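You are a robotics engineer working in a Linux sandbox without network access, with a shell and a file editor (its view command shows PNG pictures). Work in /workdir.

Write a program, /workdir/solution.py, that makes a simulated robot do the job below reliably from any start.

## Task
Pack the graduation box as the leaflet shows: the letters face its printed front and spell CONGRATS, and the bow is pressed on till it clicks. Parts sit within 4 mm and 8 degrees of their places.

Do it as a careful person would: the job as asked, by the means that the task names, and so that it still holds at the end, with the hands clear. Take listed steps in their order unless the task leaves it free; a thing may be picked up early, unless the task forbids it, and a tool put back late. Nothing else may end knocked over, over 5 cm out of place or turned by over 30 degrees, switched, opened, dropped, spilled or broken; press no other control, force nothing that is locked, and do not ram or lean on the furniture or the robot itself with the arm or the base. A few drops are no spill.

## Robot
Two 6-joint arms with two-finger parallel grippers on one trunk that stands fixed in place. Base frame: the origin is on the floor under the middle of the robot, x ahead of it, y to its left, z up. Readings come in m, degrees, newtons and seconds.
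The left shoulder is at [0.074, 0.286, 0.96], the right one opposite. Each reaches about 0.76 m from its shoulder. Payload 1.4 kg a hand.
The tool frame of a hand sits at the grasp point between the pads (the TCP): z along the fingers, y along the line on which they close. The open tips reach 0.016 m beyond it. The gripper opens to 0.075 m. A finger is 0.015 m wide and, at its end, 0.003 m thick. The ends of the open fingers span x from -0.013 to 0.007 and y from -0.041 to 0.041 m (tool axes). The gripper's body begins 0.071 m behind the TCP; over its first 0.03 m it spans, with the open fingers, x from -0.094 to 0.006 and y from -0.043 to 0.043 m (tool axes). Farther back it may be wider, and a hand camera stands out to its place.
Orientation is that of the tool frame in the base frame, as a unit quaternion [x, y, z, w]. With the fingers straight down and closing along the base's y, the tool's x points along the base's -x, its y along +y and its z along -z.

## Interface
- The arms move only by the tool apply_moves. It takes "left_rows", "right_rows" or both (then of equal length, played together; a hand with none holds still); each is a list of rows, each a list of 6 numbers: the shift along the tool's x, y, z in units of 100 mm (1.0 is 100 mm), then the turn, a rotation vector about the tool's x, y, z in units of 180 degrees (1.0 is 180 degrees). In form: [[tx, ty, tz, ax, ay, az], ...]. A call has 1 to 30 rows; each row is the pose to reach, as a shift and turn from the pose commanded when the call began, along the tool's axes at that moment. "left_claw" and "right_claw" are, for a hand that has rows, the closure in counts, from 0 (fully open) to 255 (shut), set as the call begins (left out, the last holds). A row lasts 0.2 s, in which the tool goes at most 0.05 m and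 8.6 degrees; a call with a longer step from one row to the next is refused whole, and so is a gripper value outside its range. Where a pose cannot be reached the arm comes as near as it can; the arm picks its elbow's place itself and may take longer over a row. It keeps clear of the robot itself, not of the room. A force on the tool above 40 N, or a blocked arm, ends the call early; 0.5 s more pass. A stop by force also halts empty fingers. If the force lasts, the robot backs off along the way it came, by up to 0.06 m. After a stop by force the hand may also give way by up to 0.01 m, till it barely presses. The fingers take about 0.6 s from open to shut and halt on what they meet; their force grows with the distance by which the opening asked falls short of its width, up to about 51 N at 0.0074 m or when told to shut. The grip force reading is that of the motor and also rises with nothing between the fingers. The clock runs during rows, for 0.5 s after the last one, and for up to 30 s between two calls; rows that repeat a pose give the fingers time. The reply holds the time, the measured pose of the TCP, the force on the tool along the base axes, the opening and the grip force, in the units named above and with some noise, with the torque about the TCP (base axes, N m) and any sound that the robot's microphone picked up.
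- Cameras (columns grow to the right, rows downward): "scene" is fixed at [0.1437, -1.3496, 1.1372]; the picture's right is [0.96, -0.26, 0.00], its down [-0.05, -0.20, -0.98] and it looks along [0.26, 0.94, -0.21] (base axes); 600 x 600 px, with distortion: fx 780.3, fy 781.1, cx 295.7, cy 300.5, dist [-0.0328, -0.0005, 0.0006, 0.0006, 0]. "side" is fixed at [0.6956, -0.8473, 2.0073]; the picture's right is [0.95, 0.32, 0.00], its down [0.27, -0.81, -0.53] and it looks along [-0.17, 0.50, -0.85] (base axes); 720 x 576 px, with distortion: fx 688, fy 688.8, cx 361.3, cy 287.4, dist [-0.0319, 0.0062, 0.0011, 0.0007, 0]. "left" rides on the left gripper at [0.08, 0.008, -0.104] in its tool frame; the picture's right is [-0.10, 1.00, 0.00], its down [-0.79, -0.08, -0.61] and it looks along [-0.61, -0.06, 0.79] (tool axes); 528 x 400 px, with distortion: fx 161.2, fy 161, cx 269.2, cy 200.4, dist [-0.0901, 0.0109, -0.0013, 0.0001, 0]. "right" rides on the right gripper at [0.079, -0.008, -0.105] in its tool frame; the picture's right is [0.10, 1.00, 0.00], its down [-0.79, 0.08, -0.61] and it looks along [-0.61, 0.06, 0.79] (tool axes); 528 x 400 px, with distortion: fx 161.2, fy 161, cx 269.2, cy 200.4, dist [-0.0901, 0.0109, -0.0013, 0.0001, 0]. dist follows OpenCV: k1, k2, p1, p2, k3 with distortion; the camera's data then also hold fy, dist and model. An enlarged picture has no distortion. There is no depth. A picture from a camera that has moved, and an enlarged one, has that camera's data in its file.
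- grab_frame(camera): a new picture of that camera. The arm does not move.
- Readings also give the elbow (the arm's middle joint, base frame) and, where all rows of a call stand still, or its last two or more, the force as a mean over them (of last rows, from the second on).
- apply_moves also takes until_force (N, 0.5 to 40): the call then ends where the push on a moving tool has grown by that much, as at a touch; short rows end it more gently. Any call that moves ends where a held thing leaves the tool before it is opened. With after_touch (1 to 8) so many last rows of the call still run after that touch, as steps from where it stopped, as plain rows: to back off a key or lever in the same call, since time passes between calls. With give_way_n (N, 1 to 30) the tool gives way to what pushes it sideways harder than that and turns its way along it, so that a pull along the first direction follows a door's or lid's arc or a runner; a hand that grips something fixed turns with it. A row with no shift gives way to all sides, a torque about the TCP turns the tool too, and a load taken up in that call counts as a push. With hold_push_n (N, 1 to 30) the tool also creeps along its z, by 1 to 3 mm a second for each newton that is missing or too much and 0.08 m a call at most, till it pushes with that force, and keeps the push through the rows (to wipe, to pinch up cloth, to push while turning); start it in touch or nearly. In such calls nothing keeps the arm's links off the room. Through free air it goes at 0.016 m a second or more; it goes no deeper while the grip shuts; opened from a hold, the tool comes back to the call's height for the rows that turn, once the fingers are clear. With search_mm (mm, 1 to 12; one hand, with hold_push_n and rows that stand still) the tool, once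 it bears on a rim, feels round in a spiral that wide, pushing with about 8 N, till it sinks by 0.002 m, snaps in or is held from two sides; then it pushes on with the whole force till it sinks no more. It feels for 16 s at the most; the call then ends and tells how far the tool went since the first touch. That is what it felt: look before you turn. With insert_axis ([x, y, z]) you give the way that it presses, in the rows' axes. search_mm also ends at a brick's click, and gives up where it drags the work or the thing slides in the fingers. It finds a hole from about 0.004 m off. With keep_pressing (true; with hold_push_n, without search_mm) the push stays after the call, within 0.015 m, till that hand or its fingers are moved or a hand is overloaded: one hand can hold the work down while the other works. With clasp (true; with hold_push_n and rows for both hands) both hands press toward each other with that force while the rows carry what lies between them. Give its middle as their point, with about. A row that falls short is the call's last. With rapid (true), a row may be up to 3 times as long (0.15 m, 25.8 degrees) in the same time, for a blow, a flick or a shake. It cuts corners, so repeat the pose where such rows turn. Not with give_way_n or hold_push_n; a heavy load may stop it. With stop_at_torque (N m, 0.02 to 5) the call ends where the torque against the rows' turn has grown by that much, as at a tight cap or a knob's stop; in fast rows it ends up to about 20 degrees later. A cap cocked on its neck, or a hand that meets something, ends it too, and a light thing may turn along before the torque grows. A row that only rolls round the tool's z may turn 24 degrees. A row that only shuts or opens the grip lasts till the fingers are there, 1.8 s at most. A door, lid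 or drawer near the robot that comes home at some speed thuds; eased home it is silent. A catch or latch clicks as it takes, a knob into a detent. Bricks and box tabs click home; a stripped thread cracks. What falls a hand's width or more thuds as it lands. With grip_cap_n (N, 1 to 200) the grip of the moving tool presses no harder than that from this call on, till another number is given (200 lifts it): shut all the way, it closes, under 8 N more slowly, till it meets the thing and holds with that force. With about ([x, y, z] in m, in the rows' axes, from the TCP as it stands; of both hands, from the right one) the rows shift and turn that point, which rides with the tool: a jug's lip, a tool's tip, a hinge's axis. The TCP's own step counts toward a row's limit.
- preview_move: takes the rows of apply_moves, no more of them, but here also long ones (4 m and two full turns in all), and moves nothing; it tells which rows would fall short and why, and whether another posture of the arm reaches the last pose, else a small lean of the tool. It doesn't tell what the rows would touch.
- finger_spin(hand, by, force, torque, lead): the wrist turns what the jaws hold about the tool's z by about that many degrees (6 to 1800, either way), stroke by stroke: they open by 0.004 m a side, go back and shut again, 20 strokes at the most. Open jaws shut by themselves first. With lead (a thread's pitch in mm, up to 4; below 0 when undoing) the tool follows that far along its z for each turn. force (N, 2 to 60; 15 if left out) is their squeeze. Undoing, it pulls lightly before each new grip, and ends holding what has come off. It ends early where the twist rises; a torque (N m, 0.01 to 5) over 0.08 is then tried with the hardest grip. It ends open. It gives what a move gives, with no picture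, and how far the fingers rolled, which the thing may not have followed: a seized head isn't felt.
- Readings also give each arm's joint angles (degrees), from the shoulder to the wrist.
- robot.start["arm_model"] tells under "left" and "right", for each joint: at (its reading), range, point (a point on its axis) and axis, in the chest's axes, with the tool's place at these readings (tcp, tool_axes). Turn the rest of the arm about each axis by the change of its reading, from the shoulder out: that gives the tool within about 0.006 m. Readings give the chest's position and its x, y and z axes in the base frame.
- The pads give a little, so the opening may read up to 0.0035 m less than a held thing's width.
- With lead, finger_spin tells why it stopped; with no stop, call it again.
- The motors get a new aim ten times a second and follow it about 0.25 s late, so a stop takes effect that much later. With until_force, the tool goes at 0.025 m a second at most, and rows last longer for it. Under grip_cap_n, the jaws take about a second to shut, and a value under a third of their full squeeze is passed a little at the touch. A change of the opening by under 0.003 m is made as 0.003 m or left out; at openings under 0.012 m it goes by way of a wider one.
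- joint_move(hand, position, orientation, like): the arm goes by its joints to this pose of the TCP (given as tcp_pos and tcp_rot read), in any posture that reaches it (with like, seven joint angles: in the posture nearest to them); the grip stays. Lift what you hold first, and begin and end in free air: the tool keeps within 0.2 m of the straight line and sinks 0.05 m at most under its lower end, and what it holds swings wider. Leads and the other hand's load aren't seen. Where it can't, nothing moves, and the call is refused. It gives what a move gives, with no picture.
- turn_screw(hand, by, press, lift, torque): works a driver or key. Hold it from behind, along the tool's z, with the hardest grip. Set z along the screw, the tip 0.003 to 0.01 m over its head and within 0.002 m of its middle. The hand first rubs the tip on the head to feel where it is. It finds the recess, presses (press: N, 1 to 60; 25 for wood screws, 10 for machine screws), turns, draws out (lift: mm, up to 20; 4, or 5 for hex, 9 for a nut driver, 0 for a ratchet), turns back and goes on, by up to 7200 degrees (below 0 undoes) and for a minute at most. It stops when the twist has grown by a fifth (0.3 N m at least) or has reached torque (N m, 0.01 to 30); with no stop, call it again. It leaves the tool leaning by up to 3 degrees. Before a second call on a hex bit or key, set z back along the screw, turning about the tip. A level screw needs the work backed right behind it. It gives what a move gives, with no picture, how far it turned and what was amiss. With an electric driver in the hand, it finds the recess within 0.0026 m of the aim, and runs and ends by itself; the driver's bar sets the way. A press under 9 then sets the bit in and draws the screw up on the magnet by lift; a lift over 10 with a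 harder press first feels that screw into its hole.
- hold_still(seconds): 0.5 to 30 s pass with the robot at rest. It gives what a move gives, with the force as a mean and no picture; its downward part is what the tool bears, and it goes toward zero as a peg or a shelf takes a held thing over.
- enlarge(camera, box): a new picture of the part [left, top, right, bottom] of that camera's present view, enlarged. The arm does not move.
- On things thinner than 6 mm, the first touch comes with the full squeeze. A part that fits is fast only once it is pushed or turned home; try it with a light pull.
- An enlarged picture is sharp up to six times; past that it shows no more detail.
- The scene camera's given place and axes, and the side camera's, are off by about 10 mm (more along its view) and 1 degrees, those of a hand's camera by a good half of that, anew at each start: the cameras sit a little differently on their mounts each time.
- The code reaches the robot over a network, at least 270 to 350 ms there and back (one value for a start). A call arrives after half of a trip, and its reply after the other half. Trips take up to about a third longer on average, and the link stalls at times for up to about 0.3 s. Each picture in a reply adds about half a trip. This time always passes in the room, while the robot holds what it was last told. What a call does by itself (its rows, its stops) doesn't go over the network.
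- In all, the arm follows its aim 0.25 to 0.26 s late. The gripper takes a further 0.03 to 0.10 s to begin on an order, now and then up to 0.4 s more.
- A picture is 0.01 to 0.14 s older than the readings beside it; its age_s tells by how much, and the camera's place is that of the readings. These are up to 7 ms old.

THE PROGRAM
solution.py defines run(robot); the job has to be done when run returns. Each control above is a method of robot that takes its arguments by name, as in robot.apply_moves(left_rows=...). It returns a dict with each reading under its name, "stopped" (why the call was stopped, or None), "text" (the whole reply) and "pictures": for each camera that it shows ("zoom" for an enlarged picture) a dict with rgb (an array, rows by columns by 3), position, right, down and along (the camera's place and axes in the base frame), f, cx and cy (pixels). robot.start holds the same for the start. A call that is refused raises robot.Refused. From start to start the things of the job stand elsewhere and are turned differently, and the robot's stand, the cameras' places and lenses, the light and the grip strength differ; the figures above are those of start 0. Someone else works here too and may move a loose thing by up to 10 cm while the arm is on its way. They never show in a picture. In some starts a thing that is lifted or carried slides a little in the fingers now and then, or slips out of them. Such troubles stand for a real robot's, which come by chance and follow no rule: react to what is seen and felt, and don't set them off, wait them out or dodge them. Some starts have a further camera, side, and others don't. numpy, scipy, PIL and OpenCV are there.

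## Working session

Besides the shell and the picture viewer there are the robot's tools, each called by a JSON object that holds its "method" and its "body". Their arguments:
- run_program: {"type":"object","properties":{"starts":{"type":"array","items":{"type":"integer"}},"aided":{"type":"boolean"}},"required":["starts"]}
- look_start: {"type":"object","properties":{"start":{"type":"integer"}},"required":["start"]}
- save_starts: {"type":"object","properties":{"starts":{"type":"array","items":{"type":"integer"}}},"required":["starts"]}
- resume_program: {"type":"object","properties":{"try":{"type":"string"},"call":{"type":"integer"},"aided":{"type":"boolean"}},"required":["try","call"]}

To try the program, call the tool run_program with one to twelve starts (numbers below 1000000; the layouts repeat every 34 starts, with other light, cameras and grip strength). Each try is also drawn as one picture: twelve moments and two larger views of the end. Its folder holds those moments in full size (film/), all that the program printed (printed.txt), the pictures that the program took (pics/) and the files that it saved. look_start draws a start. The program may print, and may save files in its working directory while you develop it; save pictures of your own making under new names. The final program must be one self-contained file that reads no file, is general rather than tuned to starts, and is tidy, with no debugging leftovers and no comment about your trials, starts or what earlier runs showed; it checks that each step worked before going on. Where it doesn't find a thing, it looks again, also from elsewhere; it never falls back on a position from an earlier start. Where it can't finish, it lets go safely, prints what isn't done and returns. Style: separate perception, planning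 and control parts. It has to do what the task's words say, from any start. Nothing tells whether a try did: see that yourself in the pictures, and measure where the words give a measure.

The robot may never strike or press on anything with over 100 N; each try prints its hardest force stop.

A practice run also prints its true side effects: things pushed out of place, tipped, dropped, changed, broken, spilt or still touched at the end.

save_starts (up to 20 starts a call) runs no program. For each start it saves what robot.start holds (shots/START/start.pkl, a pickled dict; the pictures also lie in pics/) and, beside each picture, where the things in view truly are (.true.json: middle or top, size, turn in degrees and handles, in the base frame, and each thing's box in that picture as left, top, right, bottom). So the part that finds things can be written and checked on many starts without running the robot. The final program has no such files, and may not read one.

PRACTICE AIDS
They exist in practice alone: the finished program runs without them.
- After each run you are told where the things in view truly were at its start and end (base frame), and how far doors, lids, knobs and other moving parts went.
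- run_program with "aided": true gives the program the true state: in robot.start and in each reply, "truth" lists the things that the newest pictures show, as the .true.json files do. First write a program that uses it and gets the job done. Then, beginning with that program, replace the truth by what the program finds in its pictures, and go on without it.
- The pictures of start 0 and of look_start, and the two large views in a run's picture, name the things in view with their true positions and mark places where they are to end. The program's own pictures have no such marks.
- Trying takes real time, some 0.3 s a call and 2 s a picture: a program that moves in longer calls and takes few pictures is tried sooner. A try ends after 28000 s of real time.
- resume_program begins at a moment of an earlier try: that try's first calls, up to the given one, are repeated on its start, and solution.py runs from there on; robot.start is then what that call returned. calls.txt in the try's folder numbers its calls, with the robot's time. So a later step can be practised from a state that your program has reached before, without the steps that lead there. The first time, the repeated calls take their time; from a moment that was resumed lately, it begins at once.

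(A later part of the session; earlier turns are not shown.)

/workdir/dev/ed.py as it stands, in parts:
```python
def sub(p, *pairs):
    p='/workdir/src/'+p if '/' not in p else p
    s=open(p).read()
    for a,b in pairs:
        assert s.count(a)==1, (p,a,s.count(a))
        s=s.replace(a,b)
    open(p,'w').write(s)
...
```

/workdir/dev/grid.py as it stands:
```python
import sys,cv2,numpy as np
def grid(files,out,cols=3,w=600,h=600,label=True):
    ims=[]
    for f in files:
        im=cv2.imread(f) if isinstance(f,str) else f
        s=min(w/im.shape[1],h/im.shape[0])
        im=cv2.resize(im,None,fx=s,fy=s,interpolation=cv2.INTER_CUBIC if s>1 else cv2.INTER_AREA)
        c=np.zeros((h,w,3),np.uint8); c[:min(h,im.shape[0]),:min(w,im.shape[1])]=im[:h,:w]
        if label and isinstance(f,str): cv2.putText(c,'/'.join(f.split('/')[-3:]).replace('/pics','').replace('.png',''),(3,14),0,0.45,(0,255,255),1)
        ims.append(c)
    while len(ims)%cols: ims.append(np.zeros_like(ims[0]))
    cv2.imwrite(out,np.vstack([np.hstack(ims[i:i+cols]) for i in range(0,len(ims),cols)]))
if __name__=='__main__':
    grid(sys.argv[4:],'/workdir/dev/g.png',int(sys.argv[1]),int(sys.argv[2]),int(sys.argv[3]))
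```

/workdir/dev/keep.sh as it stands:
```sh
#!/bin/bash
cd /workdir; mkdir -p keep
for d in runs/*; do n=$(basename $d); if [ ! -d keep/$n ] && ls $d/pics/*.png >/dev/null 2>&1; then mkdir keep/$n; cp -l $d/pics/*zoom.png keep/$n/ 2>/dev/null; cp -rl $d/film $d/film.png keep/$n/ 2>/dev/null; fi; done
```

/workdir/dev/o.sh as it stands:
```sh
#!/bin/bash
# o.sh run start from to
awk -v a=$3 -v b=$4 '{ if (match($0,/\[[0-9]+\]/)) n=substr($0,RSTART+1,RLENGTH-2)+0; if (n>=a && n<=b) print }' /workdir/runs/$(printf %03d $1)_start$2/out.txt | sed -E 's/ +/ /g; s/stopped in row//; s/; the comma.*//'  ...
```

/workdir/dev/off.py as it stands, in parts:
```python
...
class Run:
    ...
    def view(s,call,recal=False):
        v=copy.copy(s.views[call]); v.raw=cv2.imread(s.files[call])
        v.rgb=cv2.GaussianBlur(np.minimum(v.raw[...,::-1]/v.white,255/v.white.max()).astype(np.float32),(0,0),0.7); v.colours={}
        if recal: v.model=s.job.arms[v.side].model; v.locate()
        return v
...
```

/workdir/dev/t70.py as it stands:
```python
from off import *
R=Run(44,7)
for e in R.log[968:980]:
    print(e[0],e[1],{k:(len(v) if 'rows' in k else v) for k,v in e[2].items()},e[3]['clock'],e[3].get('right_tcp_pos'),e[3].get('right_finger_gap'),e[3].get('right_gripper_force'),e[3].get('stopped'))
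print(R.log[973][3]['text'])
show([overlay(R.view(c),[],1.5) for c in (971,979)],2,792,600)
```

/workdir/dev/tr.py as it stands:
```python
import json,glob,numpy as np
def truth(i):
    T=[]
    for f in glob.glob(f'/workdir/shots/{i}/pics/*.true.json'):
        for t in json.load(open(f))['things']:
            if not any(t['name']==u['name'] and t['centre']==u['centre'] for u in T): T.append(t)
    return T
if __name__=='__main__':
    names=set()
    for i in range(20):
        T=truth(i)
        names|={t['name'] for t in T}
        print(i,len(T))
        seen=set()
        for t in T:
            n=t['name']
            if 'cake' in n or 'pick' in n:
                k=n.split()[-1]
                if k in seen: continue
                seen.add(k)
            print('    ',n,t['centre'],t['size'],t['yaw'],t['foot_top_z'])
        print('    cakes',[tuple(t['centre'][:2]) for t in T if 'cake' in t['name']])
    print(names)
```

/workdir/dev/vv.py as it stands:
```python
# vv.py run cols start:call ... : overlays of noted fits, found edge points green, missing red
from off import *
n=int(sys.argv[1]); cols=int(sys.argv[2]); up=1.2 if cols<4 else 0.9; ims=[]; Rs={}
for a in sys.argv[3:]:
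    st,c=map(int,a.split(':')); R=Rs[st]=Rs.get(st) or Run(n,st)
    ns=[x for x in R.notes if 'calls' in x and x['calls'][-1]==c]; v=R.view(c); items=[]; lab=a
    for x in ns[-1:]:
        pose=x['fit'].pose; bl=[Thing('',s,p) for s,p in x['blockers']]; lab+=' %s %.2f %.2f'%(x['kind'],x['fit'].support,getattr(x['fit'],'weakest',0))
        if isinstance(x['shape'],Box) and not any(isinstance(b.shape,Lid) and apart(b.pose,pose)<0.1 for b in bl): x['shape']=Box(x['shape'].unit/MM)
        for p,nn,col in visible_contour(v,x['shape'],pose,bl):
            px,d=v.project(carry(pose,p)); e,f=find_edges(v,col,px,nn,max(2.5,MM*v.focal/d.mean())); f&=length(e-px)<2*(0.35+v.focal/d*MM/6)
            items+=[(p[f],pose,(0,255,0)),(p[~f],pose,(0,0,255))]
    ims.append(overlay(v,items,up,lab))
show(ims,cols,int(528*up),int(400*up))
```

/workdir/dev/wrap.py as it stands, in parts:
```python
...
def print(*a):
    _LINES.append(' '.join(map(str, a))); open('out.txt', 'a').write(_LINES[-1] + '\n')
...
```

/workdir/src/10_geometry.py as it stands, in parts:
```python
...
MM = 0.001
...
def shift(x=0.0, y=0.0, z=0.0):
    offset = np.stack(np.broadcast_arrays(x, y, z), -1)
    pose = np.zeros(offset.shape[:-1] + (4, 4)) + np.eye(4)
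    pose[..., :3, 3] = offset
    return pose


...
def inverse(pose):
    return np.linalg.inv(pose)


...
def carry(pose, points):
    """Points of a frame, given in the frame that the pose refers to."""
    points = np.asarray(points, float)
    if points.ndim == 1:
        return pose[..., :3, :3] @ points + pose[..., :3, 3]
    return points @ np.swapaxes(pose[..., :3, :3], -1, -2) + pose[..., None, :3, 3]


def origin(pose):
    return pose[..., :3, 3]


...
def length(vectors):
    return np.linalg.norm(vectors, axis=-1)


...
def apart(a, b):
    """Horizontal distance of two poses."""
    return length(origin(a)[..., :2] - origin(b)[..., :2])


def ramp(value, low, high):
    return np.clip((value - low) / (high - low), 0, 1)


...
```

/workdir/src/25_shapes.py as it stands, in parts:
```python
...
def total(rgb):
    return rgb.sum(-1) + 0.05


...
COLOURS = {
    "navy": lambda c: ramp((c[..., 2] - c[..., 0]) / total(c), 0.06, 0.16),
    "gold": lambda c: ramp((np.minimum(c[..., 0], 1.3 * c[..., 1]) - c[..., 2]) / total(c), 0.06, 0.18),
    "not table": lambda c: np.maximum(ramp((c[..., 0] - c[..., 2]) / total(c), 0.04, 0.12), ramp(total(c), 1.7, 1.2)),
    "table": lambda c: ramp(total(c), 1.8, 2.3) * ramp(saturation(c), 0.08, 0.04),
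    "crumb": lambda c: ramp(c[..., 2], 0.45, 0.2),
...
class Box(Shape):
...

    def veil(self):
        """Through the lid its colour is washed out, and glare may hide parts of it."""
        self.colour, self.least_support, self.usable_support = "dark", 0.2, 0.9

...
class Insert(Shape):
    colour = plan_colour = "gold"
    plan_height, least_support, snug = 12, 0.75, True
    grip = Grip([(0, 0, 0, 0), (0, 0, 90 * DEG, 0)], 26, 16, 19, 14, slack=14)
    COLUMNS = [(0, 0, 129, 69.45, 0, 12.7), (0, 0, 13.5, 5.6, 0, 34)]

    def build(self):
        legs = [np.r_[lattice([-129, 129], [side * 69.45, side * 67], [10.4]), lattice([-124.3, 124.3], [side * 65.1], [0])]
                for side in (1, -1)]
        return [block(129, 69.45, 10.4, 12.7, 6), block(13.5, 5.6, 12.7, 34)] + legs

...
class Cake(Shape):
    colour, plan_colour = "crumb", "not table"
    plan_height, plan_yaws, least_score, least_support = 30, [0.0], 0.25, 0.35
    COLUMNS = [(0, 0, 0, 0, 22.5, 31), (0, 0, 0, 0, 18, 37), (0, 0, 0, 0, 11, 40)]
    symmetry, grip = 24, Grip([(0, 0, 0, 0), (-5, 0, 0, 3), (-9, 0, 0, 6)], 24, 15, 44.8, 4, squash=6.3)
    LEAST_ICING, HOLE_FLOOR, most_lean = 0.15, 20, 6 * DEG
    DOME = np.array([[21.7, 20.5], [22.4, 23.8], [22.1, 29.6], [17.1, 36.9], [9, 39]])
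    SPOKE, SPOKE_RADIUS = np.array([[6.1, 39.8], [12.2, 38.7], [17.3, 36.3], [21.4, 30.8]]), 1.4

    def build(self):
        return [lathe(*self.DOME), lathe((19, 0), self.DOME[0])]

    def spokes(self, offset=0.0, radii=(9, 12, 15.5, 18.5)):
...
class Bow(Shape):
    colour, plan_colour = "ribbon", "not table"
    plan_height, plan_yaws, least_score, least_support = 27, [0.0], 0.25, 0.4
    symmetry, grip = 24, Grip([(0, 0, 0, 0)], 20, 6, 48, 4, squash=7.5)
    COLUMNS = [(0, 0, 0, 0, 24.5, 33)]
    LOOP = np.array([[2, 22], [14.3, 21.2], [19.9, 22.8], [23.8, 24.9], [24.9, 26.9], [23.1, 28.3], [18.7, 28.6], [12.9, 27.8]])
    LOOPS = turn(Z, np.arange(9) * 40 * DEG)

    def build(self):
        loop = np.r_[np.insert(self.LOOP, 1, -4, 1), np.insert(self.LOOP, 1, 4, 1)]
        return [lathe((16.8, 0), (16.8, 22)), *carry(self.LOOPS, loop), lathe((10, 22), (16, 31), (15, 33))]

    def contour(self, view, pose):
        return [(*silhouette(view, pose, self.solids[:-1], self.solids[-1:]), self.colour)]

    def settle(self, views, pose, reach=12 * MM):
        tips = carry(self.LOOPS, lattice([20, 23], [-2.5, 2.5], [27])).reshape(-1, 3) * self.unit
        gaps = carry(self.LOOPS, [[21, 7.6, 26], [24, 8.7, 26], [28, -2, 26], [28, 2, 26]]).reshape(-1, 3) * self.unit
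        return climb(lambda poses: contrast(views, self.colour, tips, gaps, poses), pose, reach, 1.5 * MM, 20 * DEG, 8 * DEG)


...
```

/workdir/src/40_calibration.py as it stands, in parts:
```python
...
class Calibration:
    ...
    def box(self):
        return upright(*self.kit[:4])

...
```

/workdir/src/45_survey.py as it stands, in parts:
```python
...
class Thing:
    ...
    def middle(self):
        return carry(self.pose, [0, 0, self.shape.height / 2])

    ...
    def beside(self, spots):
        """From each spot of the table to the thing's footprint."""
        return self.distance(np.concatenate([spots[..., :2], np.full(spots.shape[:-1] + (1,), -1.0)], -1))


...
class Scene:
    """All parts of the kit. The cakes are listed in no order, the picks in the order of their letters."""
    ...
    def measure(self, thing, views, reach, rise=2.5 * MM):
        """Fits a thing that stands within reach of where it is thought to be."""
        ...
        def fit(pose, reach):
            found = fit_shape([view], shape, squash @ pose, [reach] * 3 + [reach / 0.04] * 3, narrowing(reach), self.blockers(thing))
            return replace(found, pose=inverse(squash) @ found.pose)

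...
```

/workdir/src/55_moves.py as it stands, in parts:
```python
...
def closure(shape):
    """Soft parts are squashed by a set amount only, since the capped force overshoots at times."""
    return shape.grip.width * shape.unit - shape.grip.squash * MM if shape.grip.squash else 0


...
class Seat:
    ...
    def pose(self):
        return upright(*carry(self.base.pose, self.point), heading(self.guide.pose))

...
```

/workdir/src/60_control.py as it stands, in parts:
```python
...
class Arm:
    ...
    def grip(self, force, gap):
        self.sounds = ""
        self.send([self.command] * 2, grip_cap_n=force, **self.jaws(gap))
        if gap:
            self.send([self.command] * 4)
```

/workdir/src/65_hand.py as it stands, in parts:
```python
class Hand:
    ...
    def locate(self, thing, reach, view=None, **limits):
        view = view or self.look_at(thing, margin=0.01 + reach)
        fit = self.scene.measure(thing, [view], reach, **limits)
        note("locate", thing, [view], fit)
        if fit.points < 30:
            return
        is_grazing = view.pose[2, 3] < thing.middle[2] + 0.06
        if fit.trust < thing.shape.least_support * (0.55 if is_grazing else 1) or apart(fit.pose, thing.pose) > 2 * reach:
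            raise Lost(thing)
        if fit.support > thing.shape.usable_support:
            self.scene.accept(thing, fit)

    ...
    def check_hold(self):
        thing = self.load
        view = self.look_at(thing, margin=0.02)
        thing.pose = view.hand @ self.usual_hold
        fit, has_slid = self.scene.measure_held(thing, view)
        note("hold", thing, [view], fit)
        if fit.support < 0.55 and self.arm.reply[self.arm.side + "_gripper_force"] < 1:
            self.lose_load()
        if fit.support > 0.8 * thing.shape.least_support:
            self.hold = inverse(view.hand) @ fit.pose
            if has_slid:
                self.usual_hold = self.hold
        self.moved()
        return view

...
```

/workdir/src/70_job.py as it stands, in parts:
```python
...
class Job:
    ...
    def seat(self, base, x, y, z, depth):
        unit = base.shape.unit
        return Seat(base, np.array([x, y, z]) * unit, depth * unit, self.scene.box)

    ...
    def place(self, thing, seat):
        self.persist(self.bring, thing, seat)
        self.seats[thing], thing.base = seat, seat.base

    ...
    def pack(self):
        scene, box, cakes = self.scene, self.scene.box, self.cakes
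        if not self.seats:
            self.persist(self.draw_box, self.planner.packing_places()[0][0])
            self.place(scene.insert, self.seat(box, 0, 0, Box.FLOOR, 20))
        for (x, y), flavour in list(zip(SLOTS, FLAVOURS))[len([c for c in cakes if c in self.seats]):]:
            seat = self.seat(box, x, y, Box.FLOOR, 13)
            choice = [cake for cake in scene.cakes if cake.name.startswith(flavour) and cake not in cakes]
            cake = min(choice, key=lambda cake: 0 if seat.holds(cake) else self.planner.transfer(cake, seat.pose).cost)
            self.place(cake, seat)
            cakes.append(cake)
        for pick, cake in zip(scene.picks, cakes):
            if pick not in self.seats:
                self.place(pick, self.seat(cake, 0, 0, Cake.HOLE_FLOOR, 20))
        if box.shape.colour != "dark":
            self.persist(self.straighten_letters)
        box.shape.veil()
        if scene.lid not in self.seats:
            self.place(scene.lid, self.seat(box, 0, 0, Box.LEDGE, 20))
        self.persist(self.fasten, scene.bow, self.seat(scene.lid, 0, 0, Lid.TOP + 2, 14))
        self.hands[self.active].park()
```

```bash
cd /workdir/dev && sed -i "s/e\[3\]\['clock'\]/e[3].get('clock')/" t70.py && python3 t70.py | cut -c1-220; python3 -c "
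import cv2
a=cv2.imread('/workdir/runs/044_start7/film/11_1964s.png'); print(a.shape); g=cv2.imread('/workdir/dev/g.png')
c=cv2.resize(a[220:400,300:600],None,fx=4,fy=4,interpolation=cv2.INTER_CUBIC)[:600,:792+400]
g[:600,:792]=cv2.resize(c,(792,600)); cv2.imwrite('/workdir/dev/g.png',g)"
```

```text
969 apply_moves {'right_rows': 5} 1946.3 [0.4431, -0.3195, 0.774] 0.0438 0.1 None
970 apply_moves {'right_rows': 2} 1947.6 [0.4434, -0.3194, 0.7743] 0.0438 0.0 None
971 enlarge {'camera': 'right', 'box': [216, 149, 325, 232]} None None None None None
972 apply_moves {'grip_cap_n': 12, 'right_claw': 255, 'right_rows': 2} 1950.7 [0.4434, -0.3193, 0.7743] 0.0272 8.4 None
973 apply_moves {'right_rows': 8} 1953.2 [0.4447, -0.3201, 0.8152] 0.0272 8.0 None
974 apply_moves {'right_rows': 6} 1955.6 [0.4451, -0.3215, 0.8683] 0.0108 0.1 stopped in row 6 (right hand): the held thing left the tool; the commanded pose is now the measured one
975 apply_moves {'right_rows': 5} 1957.6 [0.4425, -0.3233, 0.8808] 0.0 15.6 None
976 apply_moves {'right_rows': 8} 1960.2 [0.4396, -0.3237, 0.9566] 0.0 15.3 None
977 joint_move {'hand': 'right', 'position': [0.44133763032919915, -0.32508865817381855, 0.9765905785138724], 'orientation': [-0.02987645352378138, 0.9777142481346911, 0.005496108166221639, 0.20773068938960917], 'like': 
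978 apply_moves {'right_claw': 0, 'right_rows': 5} 1963.1 [0.3774, -0.3173, 0.96] 0.075 0.1 None
979 enlarge {'camera': 'right', 'box': [179, 35, 356, 169]} None None None None None
clock: 1955.6
left_tcp_pos: [0.3048, 0.4717, 0.9907]
left_tcp_rot: [-0.294, 0.955, 0.006, 0.033]
left_force: [1.9, 1.1, 0.9]
left_moment: [0.03, -0.01, 0.0]
left_finger_gap: 0.0549
left_gripper_force: 0.0
left_joint angles: [-35.2, 12.1, 0.0, 88.3, 75.9, 89.6, -1.0]
left_elbow: [0.121, 0.3429, 1.2181]
right_tcp_pos: [0.4451, -0.3215, 0.8683]
right_tcp_rot: [-0.026, 0.98, 0.003, 0.198]
right_force: [0.2, 1.0, -1.3]
right_moment: [0.02, -0.02, 0.0]
right_finger_gap: 0.0108
right_gripper_force: 0.1
right_joint angles: [-3.5, 18.4, 0.0, 109.7, 29.2, 87.8, -6.0]
right_elbow: [0.1629, -0.306, 1.2111]
right joints allow a turn about the tool's z of: [130.0, -110.0]
chest position: [0.0001, 0.0, 0.9598]
chest axes: [[1.0, 0.0, 0.0], [0.0, 1.0, 0.0], [0.0, 0.0, 1.0]]
heard: thud
stopped in row 6 (right hand): the held thing left the tool; the commanded pose is now the measured one
(400, 640, 3)
```

View /workdir/dev/g.png

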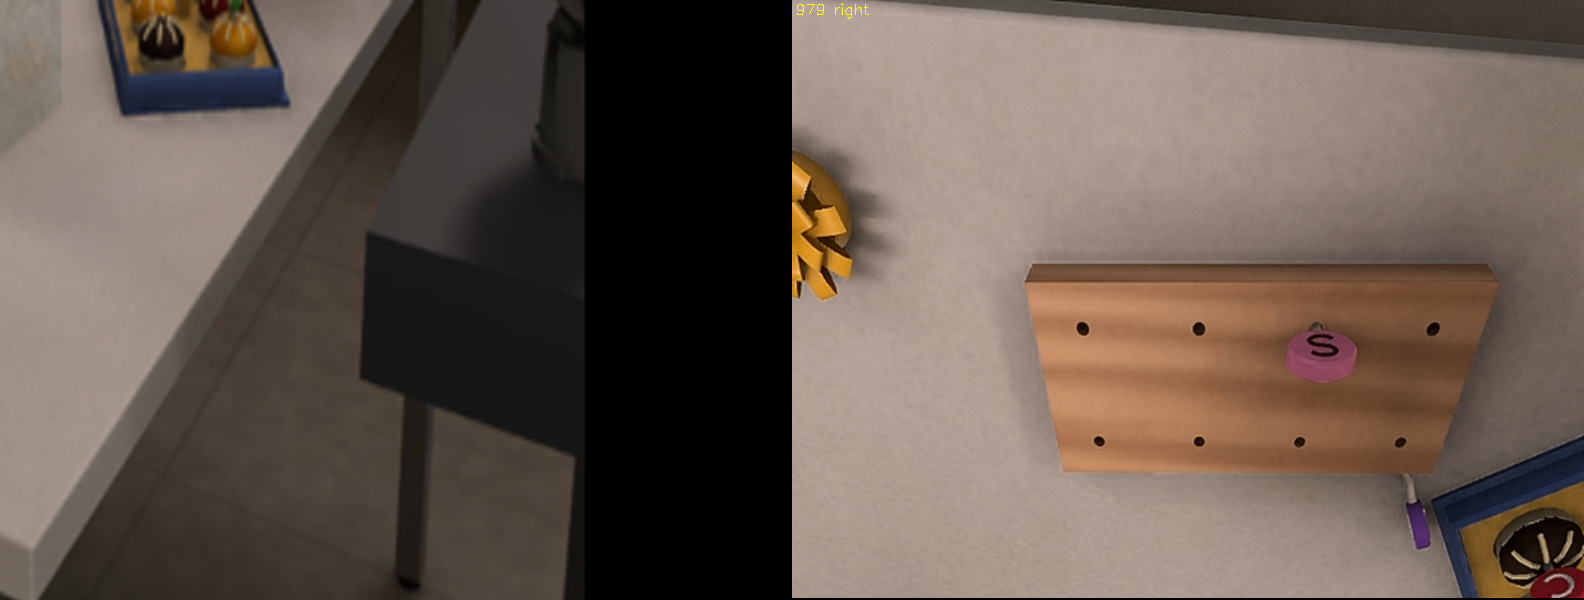

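```bash
cd /workdir && ls runs keep | tr '\n' ' ' | cut -c1-1500; grep -h -E "bow" runs/0{38,43,44}_*/out.txt | grep -E "gripped|hold|hover" | cut -c1-130 | head -40; cat dev/t64.py
```

```text
keep: 002_start0 026_start12 027_start12 028_start12 029_start12 030_start12 030_start2 031_start12 031_start2 032_start0 032_start46 033_start46 034_start46 035_start46 036_start46 037_start0 038_start0 038_start1 038_start3 038_start4 039_start3 040_start3 041_start37 042_start3 043_start1 043_start15 043_start4 043_start5 043_start6 043_start7 043_start8 043_start9 044_start1 044_start15 044_start3 044_start5 044_start6 044_start7 044_start8 044_start9 045_start3 046_start3 047_start3  runs: 002_start0 004_start2 004_start5 004_start7 004_start9 005_start0 006_start12 007_start12 007_start13 008_start5 009_start12 009_start5 010_start12 011_start12 012_start12 013_start12 014_start46 014_start47 015_start46 015_start47 016_start12 016_start5 017_start0 017_start15 017_start17 017_start2 017_start4 017_start9 018_start15 018_start17 019_start0 019_start17 020_start0 021_start1 021_start15 021_start17 021_start7 022_start14 022_start15 022_start17 022_start3 023_start3 023_start7 024_start0 024_start10 024_start11 024_start12 024_start2 024_start4 024_start5 024_start6 024_start8 024_start9 025_start12 026_start12 027_start12 028_start12 029_start12 030_start12 030_start2 031_start12 031_start2 032_start0 032_start46 033_start46 034_start46 035_start46 036_start46 037_start0 038_start0 038_start1 038_start3 038_start4 039_start3 040_start3 041_start37 042_start3 043_start1 043_start15 043_start4 043_start5 043_start6 043_start7 043_start8 043_start9 044_start1 044_start15 04
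[680] gripped bow        err  -0.7   0.2  -0.5 |  -0.1  -0.0  -0.1 gap 41.9 grip 2.0 F  -0.1  -1.1   0.1 J3 126
[684] hold    bow        sup 0.90 n 103 d   1.2   1.0  -1.2 |  -0.7   0.5   1.8
[686] hover   bow        err  -0.7   0.5  -0.6 |   0.1   0.2   0.1 gap 47.1 grip 6.8 F   3.4   2.2  -0.3 J3 73
[688] hold    bow        sup 0.78 n 122 d  -0.8  -0.3   0.4 |  -0.5   1.0  -0.0
[691] hover   bow        err  -0.5  -0.7  -0.6 |  -0.2   0.0  -0.1 gap 47.5 grip 6.5 F  -0.4   0.3   1.3 J3 72
[693] hold    bow        sup 0.77 n 116 d  -0.7  -0.4   0.4 |  -0.5   0.9  -0.1
[697] hold    bow        sup 0.64 n 116 d  -0.9  -0.4   0.5 |  -0.4   1.0   0.1
[150] gripped bow        err   1.4  -1.6   1.4 |   0.4  -0.1  -0.3 gap 36.3 grip 3.2 F  -0.5   0.1   0.3 J3 74
[153] hold    bow        sup 0.92 n 119 d   0.5   0.1  -0.7 |   0.1   0.7  -0.6
[154] hover   bow        err  -2.4  -1.5  -3.3 |  -0.2   0.9  -0.0 gap 36.3 grip 3.1 F   0.6  -0.8   0.5 J3 98
[156] hold    bow        sup 0.80 n 121 d   0.5  -0.1  -0.6 |  -0.3   0.6  -0.9
[159] hold    bow        sup 0.89 n 120 d   0.7   0.2  -0.5 |   0.2   0.2  -0.7
[812] gripped bow        err   1.8  -1.2  -1.4 |   0.3   0.5  -0.4 gap 37.9 grip 2.1 F   0.6  -0.5   0.7 J3 121
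[816] hold    bow        sup 0.58 n 113 d   1.2   0.4  -0.5 |  -1.7  -0.9  -0.1
[818] hover   bow        err  -1.3  -2.3  -6.3 |  -0.0   1.0  -0.4 gap 46.1 grip 9.1 F   1.9   1.5   0.3 J3 70
[820] hold    bow        sup 0.82 n 130 d  -0.1   0.0   0.7 |   0.1   1.0   1.0
[823] hover   bow        err  -1.1  -3.0  -5.3 |   0.1   0.7  -0.6 gap 46.3 grip 6.3 F   3.5   2.2   0.3 J3 71
[825] hold    bow        sup 0.80 n 129 d  -0.0   0.1   0.6 |   0.4   0.7   1.1
[828] hover   bow        err   0.1  -2.9  -0.1 |   0.1   0.1  -0.4 gap 46.3 grip 6.8 F   2.3   0.6   0.7 J3 70
[830] hold    bow        sup 0.68 n 130 d  -0.0   0.0   0.7 |   0.1   0.7   0.9
[833] hover   bow        err  -0.6  -2.6  -2.3 |   0.2   0.3  -0.5 gap 46.3 grip 6.7 F   1.6   1.3   0.6 J3 71
[835] hold    bow        sup 0.79 n 132 d   0.1   0.1   0.6 |   0.3   0.6   1.0
[839] hold    bow        sup 0.76 n 113 d  -0.3  -0.1   0.8 |  -0.6   1.3   0.6
[117] gripped bow        err  -1.7   1.8  -2.8 |   0.1   0.5   0.6 gap 38.8 grip 2.5 F  -0.4  -0.6   2.5 J3 89
[120] hold    bow        sup 0.77 n 125 d   0.3  -0.6  -1.1 |  -0.4   1.1  -1.0
[121] hover   bow        err  -1.7   0.9  -2.0 |   0.0   0.3   0.1 gap 38.8 grip 2.7 F   0.1   0.1   1.3 J3 73
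[123] hold    bow        sup 0.77 n 125 d   0.2  -0.6  -1.0 |  -0.4   1.2  -1.1
[126] hold    bow        sup 0.77 n 126 d   0.1  -0.6  -0.9 |  -0.4   1.6  -1.0
[180] gripped bow        err   3.7   1.7   3.6 |  -0.2  -0.4   0.4 gap 37.4 grip 2.2 F   0.3  -0.2   0.5 J3 76
[184] hold    bow        sup 0.78 n 132 d   1.1  -0.1  -1.1 |   0.2   0.6  -0.7
[185] hover   bow        err  -3.0   5.1   3.7 |   0.3  -0.5   0.6 gap 37.4 grip 2.0 F   0.7   0.5   0.5 J3 119
[187] hold    bow        sup 0.83 n 130 d   1.1  -0.2  -1.1 |   0.2   0.5  -0.7
[190] hold    bow        sup 0.83 n 130 d   1.0  -0.1  -1.0 |   0.3   0.6  -0.6
[144] gripped bow        err   1.3   7.2  15.8 |  -1.5  -1.4   1.4 gap 38.0 grip 0.3 F   0.5   0.6   0.3 J3 97
[147] hold    bow        sup 0.03 n 173 d  -0.0  -2.9  -1.4 |  -2.3   3.9   3.6
[160] gripped bow        err   4.5   0.5   6.8 |  -0.8  -0.8   0.9 gap 37.8 grip 1.9 F  -0.1  -0.2   2.3 J3 97
[163] hold    bow        sup 0.75 n 160 d   0.8   0.2  -1.4 |  -0.2   0.7  -0.3
[164] hover   bow        err  -5.9   6.4   2.5 |   1.0   0.4   0.8 gap 37.8 grip 2.1 F   0.5   0.7   1.4 J3 126
[166] hold    bow        sup 0.82 n 161 d   0.8   0.3  -1.7 |  -0.1   0.8  -0.4
[169] hold    bow        sup 0.79 n 167 d   0.8   0.3  -1.4 |  -0.2   0.6  -0.5
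# support / weakest for true locates and displaced priors
from off import *
from multiprocessing import Pool
def work(a):
    n,st=a; R=Run(n,st); rng=np.random.default_rng(st); out=[]
    for x in R.notes:
        if x['kind']!='locate': continue
        if type(x['shape']).__name__ in('Cake','Pick') and rng.random()<0.6: continue
        v=R.view(x['calls'][0]); sh=x['shape']; bl=[Thing('',s,p) for s,p in x['blockers']]
        if isinstance(sh,Box) and x['calls'][0]<R.log[-1][0]-70: sh=Box(sh.unit/MM)
        sc=Scene.__new__(Scene)
        for k in range(3):
            p=x['before']
            if k:
                a=rng.uniform(0,7) if k==1 else rng.integers(4)*np.pi/2+rng.normal()*0.1; p=p@shift(*rng.uniform(.03,.1)*np.array([np.cos(a),np.sin(a)]))
            t=Thing('',sh,p); sc.things=bl+[t]; f=sc.measure(t,[v],10*MM)
            e=length((carry(f.pose,[0,0,sh.height/2])-x['truth']['centre'])[:2])/MM if x['truth'] else 0
            out.append((type(sh).__name__,k,f.support,f.weakest,f.points,apart(f.pose,p)/MM,e,n,st,x['calls'][0],apart(f.pose,x['before'])/MM))
    return out
if __name__=='__main__':
    A=sum(Pool(4).map(work,[(43,s) for s in (1,4,5,6,8,9,15)]+[(38,0)]),[])
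    import pickle; pickle.dump(A,open('t64.pkl','wb'))
    np.set_printoptions(precision=2)
    for nm in sorted({a[0] for a in A}):
        T=np.array([a[2:4] for a in A if a[0]==nm and a[1]==0 and a[6]<12 and a[4]>=30]); F=np.array([a[2:4] for a in A if a[0]==nm and a[1] and a[4]>=30 and a[5]<20 and a[10]>15])
        print(nm,len(T),'true sup',np.percentile(T[:,0],[0,2,10,50]),'weak',np.percentile(T[:,1],[0,2,10,50]),len(F),'false sup',np.percentile(F[:,0],[50,90,98,100]),'weak',np.percentile(F[:,1],[50,90,98,100]))
```

```bash
cd /workdir && for d in runs/03[7-9]_* runs/04[0-4]_*; do echo -n "$d: grips $(grep -c gripped $d/out.txt); "; grep -E "LOST|thud" $d/out.txt | sed -E 's/ +/ /g; s/STOPPED .*/thud/' | grep -v "LOST box" | head -8 | tr '\n' ' '; echo; done; dev/o.sh 44 9 100 135; dev/o.sh 44 15 130 190 | grep -A8 "gripped bow"
```

```text
runs/037_start0: grips ; 
runs/038_start0: grips 23; 
runs/038_start1: grips ; 
runs/038_start3: grips 16; 
runs/038_start4: grips 1; 
runs/039_start3: grips 0; 
runs/040_start3: grips 0; 
runs/041_start37: grips 9; [88] LOST red velvet cake 
runs/042_start3: grips 0; 
runs/043_start1: grips 13; [103] LOST insert [110] LOST insert [124] LOST insert [392] LOST lemon cake [551] LOST pick C 
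runs/043_start15: grips 4; [137] LOST bow [190] LOST insert [201] LOST insert [212] LOST insert [223] LOST insert [234] LOST insert [245] LOST insert [256] LOST insert 
runs/043_start4: grips 24; 
runs/043_start5: grips 4; [167] LOST insert [178] LOST insert [189] LOST insert [200] LOST insert [211] LOST insert [222] LOST insert [229] LOST insert [236] LOST insert 
runs/043_start6: grips 8; 
runs/043_start7: grips 2; [124] LOST lemon cake 
runs/043_start8: grips 7; [147] LOST bow [242] LOST insert 
runs/043_start9: grips 6; [491] LOST insert [502] LOST insert [605] LOST insert 
runs/044_start1: grips 11; 
runs/044_start15: grips 3; [152] LOST bow 
runs/044_start3: grips 16; 
runs/044_start5: grips 12; 
runs/044_start6: grips 23; 
runs/044_start7: grips 21; [117] LOST lemon cake  [974] thud [975] LOST pick T 
runs/044_start8: grips 19; [90] LOST chocolate cake [200] LOST insert [210] LOST insert [220] LOST insert [427] LOST red velvet cake [752] LOST red velvet cake [765] LOST red velvet cake [781] LOST red velvet cake 
runs/044_start9: grips 1; [101] LOST bow 
[101] hold bow sup 0.04 n 131 d 1.7 0.8 1.7 | -1.9 -0.3 1.0
[101] LOST bow
[106] again bow sup 0.00 n 125 d 0.0 0.0 0.0 | 0.0 0.0 0.0
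[107] again bow sup 0.03 n 120 d 4.7 -8.2 0.3 | -0.0 0.0 1.2
[111] again bow sup 0.00 n 110 d 0.0 0.0 0.0 | 0.0 0.0 0.0
[112] again bow sup 0.00 n 128 d 0.0 0.0 0.0 | 0.0 0.0 0.0
[117] again bow sup 0.29 n 108 d 10.0 -4.9 -8.4 | 0.2 0.1 -1.9
[118] again bow sup 0.00 n 112 d 0.0 0.0 0.0 | 0.0 0.0 0.0
[119] again bow sup 0.04 n 95 d 19.2 -8.2 0.4 | 0.0 0.0 1.0
[148] gripped bow err -1.4 0.7 -1.5 | -0.3 0.5 0.3 gap 35.7 grip 3.8 F -0.4 -0.7 0.8 J3 78
[152] hold bow sup 0.02 n 128 d -0.4 -1.2 -0.7 | 1.7 -0.6 -0.3
[152] LOST bow
[157] again bow sup 0.21 n 110 d 8.0 11.6 -4.7 | -0.0 0.1 -8.8
[158] again bow sup 0.11 n 96 d 20.8 -3.9 -0.2 | 0.0 0.0 -10.2
[159] again bow sup 0.23 n 69 d 23.8 -8.1 0.1 | -0.0 -0.0 5.0
[163] again bow sup 0.23 n 124 d 8.4 6.9 -2.5 | 0.1 -0.0 9.3
[164] again bow sup 0.07 n 96 d 8.3 -8.3 -0.5 | -0.1 0.1 9.7
[165] again bow sup 0.21 n 86 d 23.5 -12.3 0.7 | 0.0 0.0 -5.1grep: runs/037_start0/out.txt: No such file or directory
grep: runs/037_start0/out.txt: No such file or directory
grep: runs/038_start1/out.txt: No such file or directory
grep: runs/038_start1/out.txt: No such file or directory
```

```bash
cd /workdir/dev && cat > t70.py <<'E'
from off import *
for st,a,b,side in ((9,95,101,None),(15,146,152,None)):
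    R=Run(44,st)
    for e in R.log[a-1:b]:
        if e[1]=='enlarge': continue
        side=[k for k in e[2] if 'rows' in k]; side=side[0][:-5] if side else e[2]['hand']
        print(st,e[0],e[1],{k:(len(v) if 'rows' in k else v) for k,v in e[2].items() if e[1]!='joint_move'},e[3].get('clock'),e[3].get(side+'_tcp_pos'),e[3].get(side+'_finger_gap'),e[3].get(side+'_gripper_force'),e[3].get('stopped'),e[3].get('heard'))
E
python3 t70.py | cut -c1-200; python3 -c "
import cv2,glob,numpy as np
ims=[cv2.imread(sorted(glob.glob('/workdir/keep/044_start%d/film.png'%s))[-1])[600:] for s in (9,15)]
cv2.imwrite('/workdir/dev/g.png',np.vstack(ims))"
```

```text
9 95 apply_moves {'grip_cap_n': 4, 'left_claw': 119, 'left_rows': 2} 204.9 [0.4293, 0.1379, 0.7621] 0.0409 1.5 None None
9 96 apply_moves {'left_rows': 4} 205.7 [0.4293, 0.138, 0.7621] 0.0374 3.0 stopped in row 1 (left hand): the held thing left the tool; the commanded pose is now the measured one None
9 97 apply_moves {'left_rows': 8} 208.6 [0.4258, 0.1417, 0.7968] 0.0403 0.0 None None
9 98 apply_moves {'left_rows': 5} 210.5 [0.4219, 0.1438, 0.8258] 0.0403 0.0 None None
9 99 joint_move {} 211.6 [0.4257, 0.1424, 0.8295] 0.0403 0.0 None None
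9 100 apply_moves {'left_rows': 14} 215.3 [0.4022, 0.3927, 0.8277] 0.0403 0.0 None None
15 147 apply_moves {'grip_cap_n': 4, 'right_claw': 127, 'right_rows': 2} 291.4 [0.4468, -0.1111, 0.7586] 0.039 1.8 None None
15 148 apply_moves {'right_rows': 4} 292.1 [0.4468, -0.1111, 0.7586] 0.0357 3.8 stopped in row 1 (right hand): the held thing left the tool; the commanded pose is now the measured one None
15 149 apply_moves {'right_rows': 8} 295.1 [0.446, -0.1132, 0.7963] 0.0378 0.0 None None
15 150 joint_move {} 296.1 [0.4474, -0.1125, 0.7999] 0.0378 0.1 None None
15 151 apply_moves {'right_rows': 7} 298.4 [0.4251, -0.2162, 0.7934] 0.0378 0.1 None None
```

View /workdir/dev/g.png

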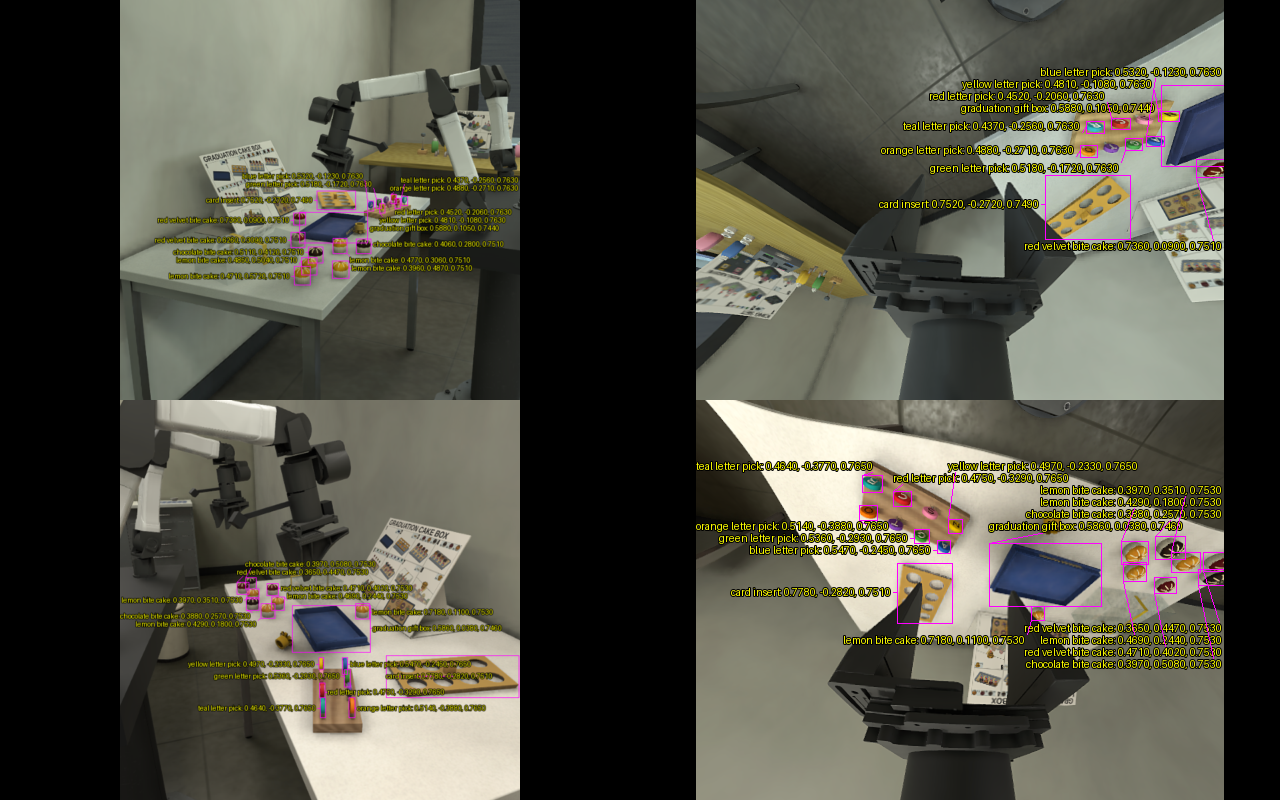

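```bash
cd /workdir/dev && cat > t71.py <<'E'
# box colours: support for true locates and displaced priors
from off import *
from multiprocessing import Pool
COLOURS['b1']=lambda c: np.maximum(COLOURS['navy'](c), ramp(total(c),0.5,0.3))
COLOURS['b2']=lambda c: np.maximum(COLOURS['navy'](c), ramp(total(c),0.7,0.45)*ramp((c[...,2]-c[...,0])/total(c),-0.06,0.0))
COLOURS['b3']=lambda c: np.maximum(COLOURS['b1'](c), COLOURS['gold'](c))
CS=['navy','b1','b2','b3']
def work(a):
    n,st=a; R=Run(n,st); out=[]
    for i,x in enumerate(R.notes):
        if x['kind']!='locate' or not isinstance(x['shape'],Box): continue
        bl=[Thing('',s,p) for s,p in x['blockers']]
        if any(isinstance(b.shape,Lid) and apart(b.pose,x['before'])<0.15 for b in bl) or (x['fit'].trust>0.75 and i%3): continue
        v=R.view(x['calls'][0]); sh=Box(x['shape'].unit/MM); sc=Scene.__new__(Scene)
        for col in CS:
          sh.colour=col; rng=np.random.default_rng(i)
          for k in range(3):
            p=x['before']
            if k:
                a=rng.uniform(0,7) if k==1 else rng.integers(4)*np.pi/2+rng.normal()*0.1; p=p@shift(*rng.uniform(.04,.1)*np.array([np.cos(a),np.sin(a)]))
            t=Thing('',sh,p); sc.things=[Thing('',b.shape,p@inverse(x['before'])@b.pose if t.beside(origin(b.pose))<0 and 0 else b.pose) for b in bl]+[t]; f=sc.measure(t,[v],10*MM)
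            e=length((carry(f.pose,[0,0,sh.height/2])-x['truth']['centre'])[:2])/MM if x['truth'] else 0
            out.append((col,k,f.support,f.weakest,f.points,apart(f.pose,p)/MM,e,n,st,x['calls'][0],apart(f.pose,x['before'])/MM,apart(f.pose,x['fit'].pose)/MM))
    return out
if __name__=='__main__':
    A=sum(Pool(2).map(work,[(44,s) for s in (1,3,5,6,7,8)]),[])
    np.set_printoptions(precision=2)
    for nm in CS:
        T=np.array([a[2:4]+a[11:] for a in A if a[0]==nm and a[1]==0 and a[6]<12 and a[4]>=30]); F=np.array([a[2:4] for a in A if a[0]==nm and a[1] and a[4]>=30 and a[5]<20 and a[10]>15])
        print(nm,len(T),'true sup',np.percentile(T[:,0],[0,2,10,50]),'weak',np.percentile(T[:,1],[0,2,10,50]),'shift',np.percentile(T[:,2],[50,90,100]),len(F),'false sup',np.percentile(F[:,0],[50,90,98,100]),'weak',np.percentile(F[:,1],[50,90,98,100]))
        print([(a[8],a[9],round(a[2],2),round(a[3],2)) for a in sorted([a for a in A if a[0]==nm and a[1]==0 and a[6]<12 and a[4]>=30],key=lambda a:min(a[2],a[3]+.2))[:4]])
E
time python3 t71.py | sed 's/np.float64//g'
```

```text
navy 103 true sup [0.34 0.56 0.68 0.89] weak [0.07 0.08 0.14 0.64] shift [ 0.02  0.31 26.14] 188 false sup [0.06 0.74 0.91 1.  ] weak [0.05 0.16 0.29 1.  ]
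[(5, 416, (0.75), (0.07)), (5, 470, (0.72), (0.07)), (5, 524, (0.69), (0.08)), (6, 287, (0.84), (0.08))]
b1 103 true sup [0.56 0.67 0.75 0.94] weak [0.11 0.12 0.18 0.85] shift [ 0.04  0.54 27.22] 179 false sup [0.08 0.77 0.92 1.  ] weak [0.05 0.2  0.31 1.  ]
[(1, 419, (0.85), (0.11)), (1, 471, (0.85), (0.11)), (1, 524, (0.85), (0.11)), (1, 432, (0.85), (0.14))]
b2 103 true sup [0.65 0.7  0.82 0.97] weak [0.14 0.17 0.31 0.89] shift [ 0.05  0.99 27.51] 177 false sup [0.08 0.79 0.92 1.  ] weak [0.05 0.19 0.33 1.  ]
[(1, 498, (0.86), (0.14)), (1, 511, (0.87), (0.15)), (1, 524, (0.86), (0.17)), (1, 406, (0.79), (0.21))]
b3 102 true sup [0.66 0.83 0.93 0.98] weak [0.36 0.67 0.83 0.95] shift [ 0.07  5.99 16.41] 176 false sup [0.16 0.76 0.92 1.  ] weak [0.06 0.21 0.34 1.  ]
[(1, 382, (0.66), (0.36)), (1, 377, (0.84), (0.56)), (1, 359, (0.78), (0.68)), (1, 350, (0.83), (0.76))]
real	0m21.134s
user	0m38.523s
sys	0m0.221s
```

```bash
cd /workdir/dev && python3 vv.py 44 3 1:498 1:382 1:406 5:416 6:287 1:377
```

```text
(no output)
```

View /workdir/dev/g.png

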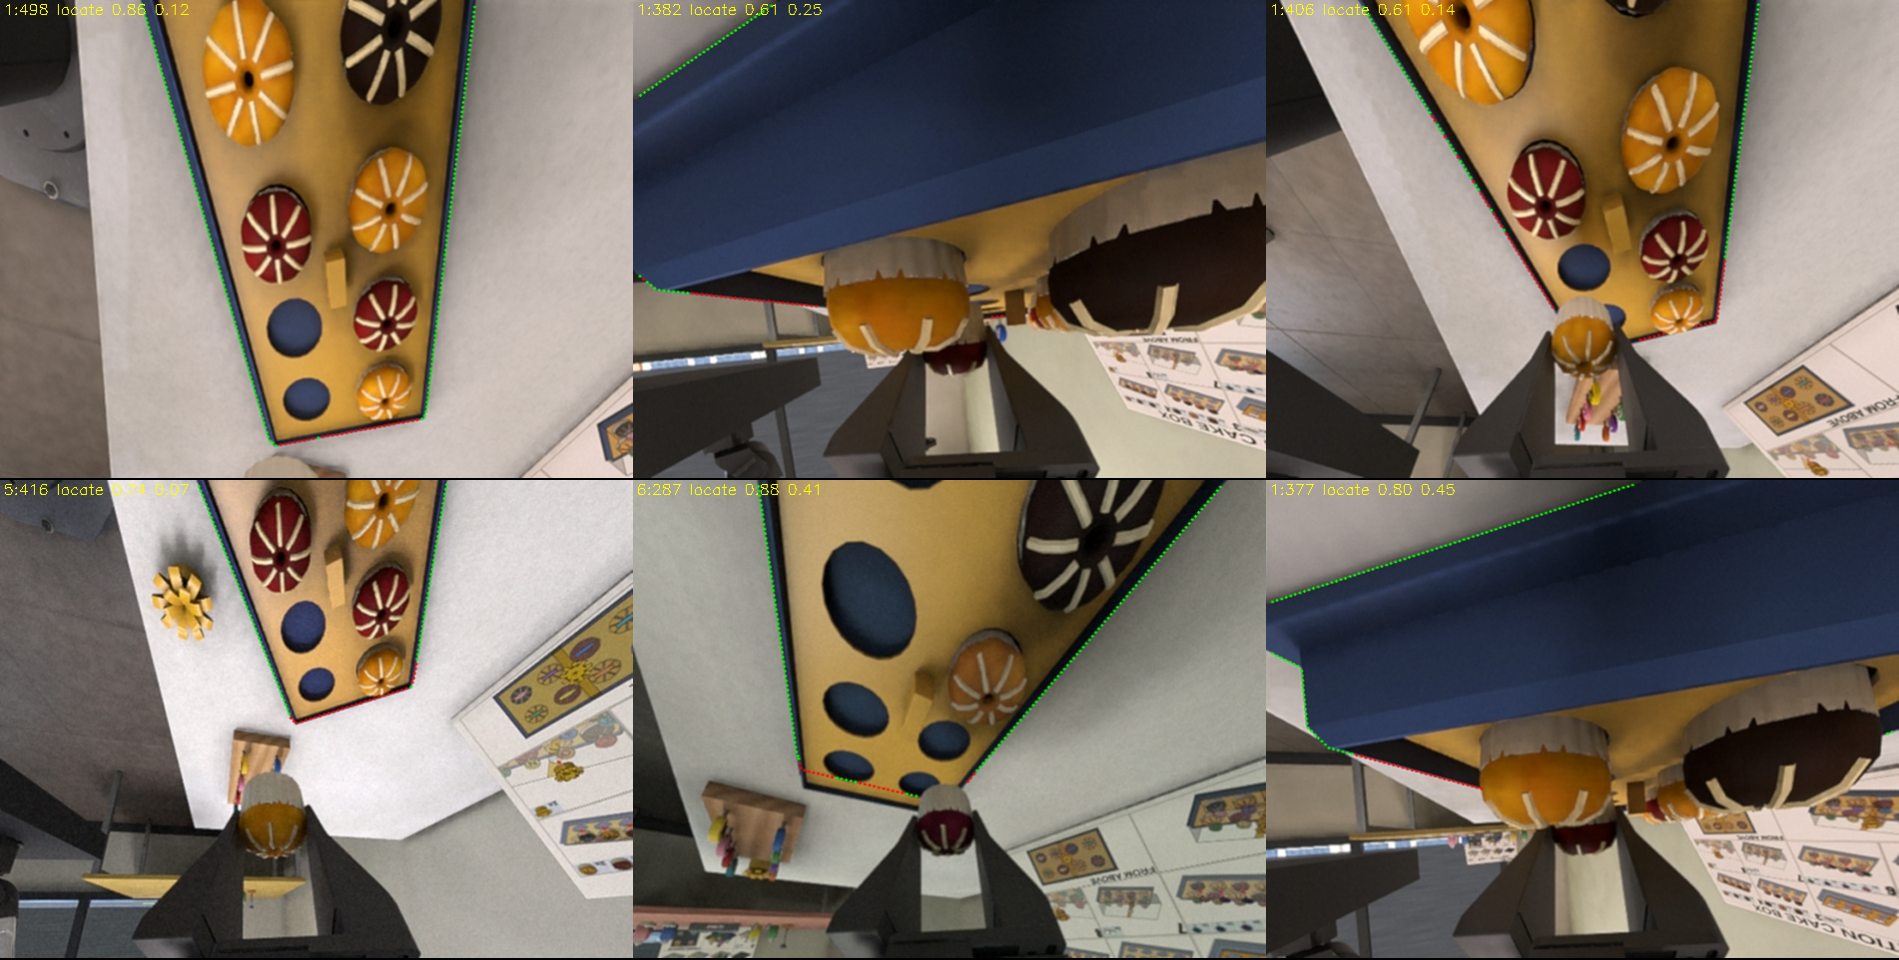

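```bash
cd /workdir/dev && cat > e.py <<'E'
from ed import *
sub('25_shapes.py',
('''    "not table": lambda''','''    "filled box": lambda c: np.max([COLOURS["navy"](c), COLOURS["gold"](c), ramp(total(c), 0.7, 0.45)], 0),
    "not table": lambda'''),
('''    def veil(self):''','''    def fill(self):
        """With the insert in it, only a thin dark rim of its own colour is left."""
        self.colour = "filled box"

    def veil(self):'''),
("24, 15, 44.8, 4, squash=6.3)","24, 15, 44.8, 1, squash=3.3)"),
("20, 6, 48, 4, squash=7.5)","20, 6, 48, 4, squash=48)"),
("plan_height, least_support, snug = 12, 0.75, True","plan_height, least_support, snug = 12, 0.72, True"))
sub('55_moves.py',("return shape.grip.width * shape.unit - shape.grip.squash * MM if shape.grip.squash else 0","return max(0, shape.grip.width * shape.unit - shape.grip.squash * MM) if shape.grip.squash else 0"))
sub('65_hand.py',
("view.pose[2, 3] < thing.middle[2] + 0.06","view.pose[2, 3] < thing.middle[2] + 0.08"),
('''if fit.support < 0.55 and self.arm.reply[self.arm.side + "_gripper_force"] < 1:''','''if closure(thing.shape) and fit.support < thing.shape.least_support:'''))
sub('70_job.py',('''            self.place(scene.insert, self.seat(box, 0, 0, Box.FLOOR, 20))
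''','''            self.place(scene.insert, self.seat(box, 0, 0, Box.FLOOR, 20))
            box.shape.fill()
'''))
E
python3 e.py; sed -i "s/^CS=.*/CS=['b3','filled box']/" t71.py; python3 t71.py | sed 's/np.float64//g'; cat x9.py | head -40; ./o.sh 44 8 196 202; cd ..; ./build.sh x7
```

```text
b3 102 true sup [0.66 0.83 0.93 0.98] weak [0.36 0.67 0.83 0.95] shift [ 0.07  5.99 16.41] 176 false sup [0.16 0.76 0.92 1.  ] weak [0.06 0.21 0.34 1.  ]
[(1, 382, (0.66), (0.36)), (1, 377, (0.84), (0.56)), (1, 359, (0.78), (0.68)), (1, 350, (0.83), (0.76))]
filled box 103 true sup [0.92 0.95 0.97 0.99] weak [0.71 0.76 0.9  0.99] shift [ 0.04  1.3  27.6 ] 178 false sup [0.15 0.78 0.93 1.  ] weak [0.05 0.17 0.33 1.  ]
[(1, 471, (0.95), (0.71)), (1, 359, (0.92), (0.87)), (1, 350, (0.94), (0.92)), (1, 432, (0.95), (0.74))]
PLANS = [(1, 3, 2), (2, 3.5, 8), (2, 99, 8), (1, 99, 2)] * 2
def run(robot):
    import traceback
    try:
        spy, job = resume(robot); sc = job.scene
        cakes = sorted(sc.cakes, key=lambda c: length(c.middle - job.arms['left'].model.base))
        for cake, (cap, sq, n) in zip(cakes, PLANS):
            def step():
                mv = job.planner.cheapest(cake, job.planner.taking(cake, cake.pose)); h = job.hand(mv.side); arm = h.arm; s = arm.side
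                h.reach_for(cake, cake.pose @ mv.grasp, opening(cake.shape)); w = 44.8 * cake.shape.unit; out = []; q = arm.joints
                for i in range(40):
                    a = spy.apply_moves(**{s + '_rows': [[0] * 6] * n}, grip_cap_n=cap, **arm.jaws(w - sq * MM)); b = spy.hold_still(seconds=0.8)
                    out.append([(w - a[s + '_finger_gap']) / MM, a[s + '_gripper_force'], (w - b[s + '_finger_gap']) / MM, 2 * b[s + '_gripper_force'], bool(a['stopped'])])
                    arm.open_to(w + 0.012)
                    if np.abs(arm.joints - q).max() > 0.7 * DEG: arm.anchor()
                print('# cap', cap, 'sq', sq, 'rows', n)
                for nm, col in zip(['s1', 'F1', 's2', '2F', 'st'], np.array(out).T): print('#', nm, ''.join('0123456789abcdefghijklmnopqrstuvwxyz'[int(np.clip(round(x), 0, 35))] for x in col))
                arm.open_to(opening(cake.shape)); h.rise()
                return True
            job.persist(step)
    except Trouble as e: _b.print('TROUBLE', e)
    except Exception as e: print(traceback.format_exc()); _b.print('CRASH', repr(e)[:100])
    finally: finish(_b._SPY)
[198] locate insert sup 0.96 n 370 d 1.0 -1.9 0.2 | -0.3 -0.1 0.7 | truth 1.0 -0.9 0.0 yaw 89.7
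[200] locate insert sup 0.70 n 406 d -0.7 -0.2 -0.7 | -0.2 -0.0 0.2 | truth 0.3 -1.1 -0.6 yaw 89.9
[200] LOST insert
```

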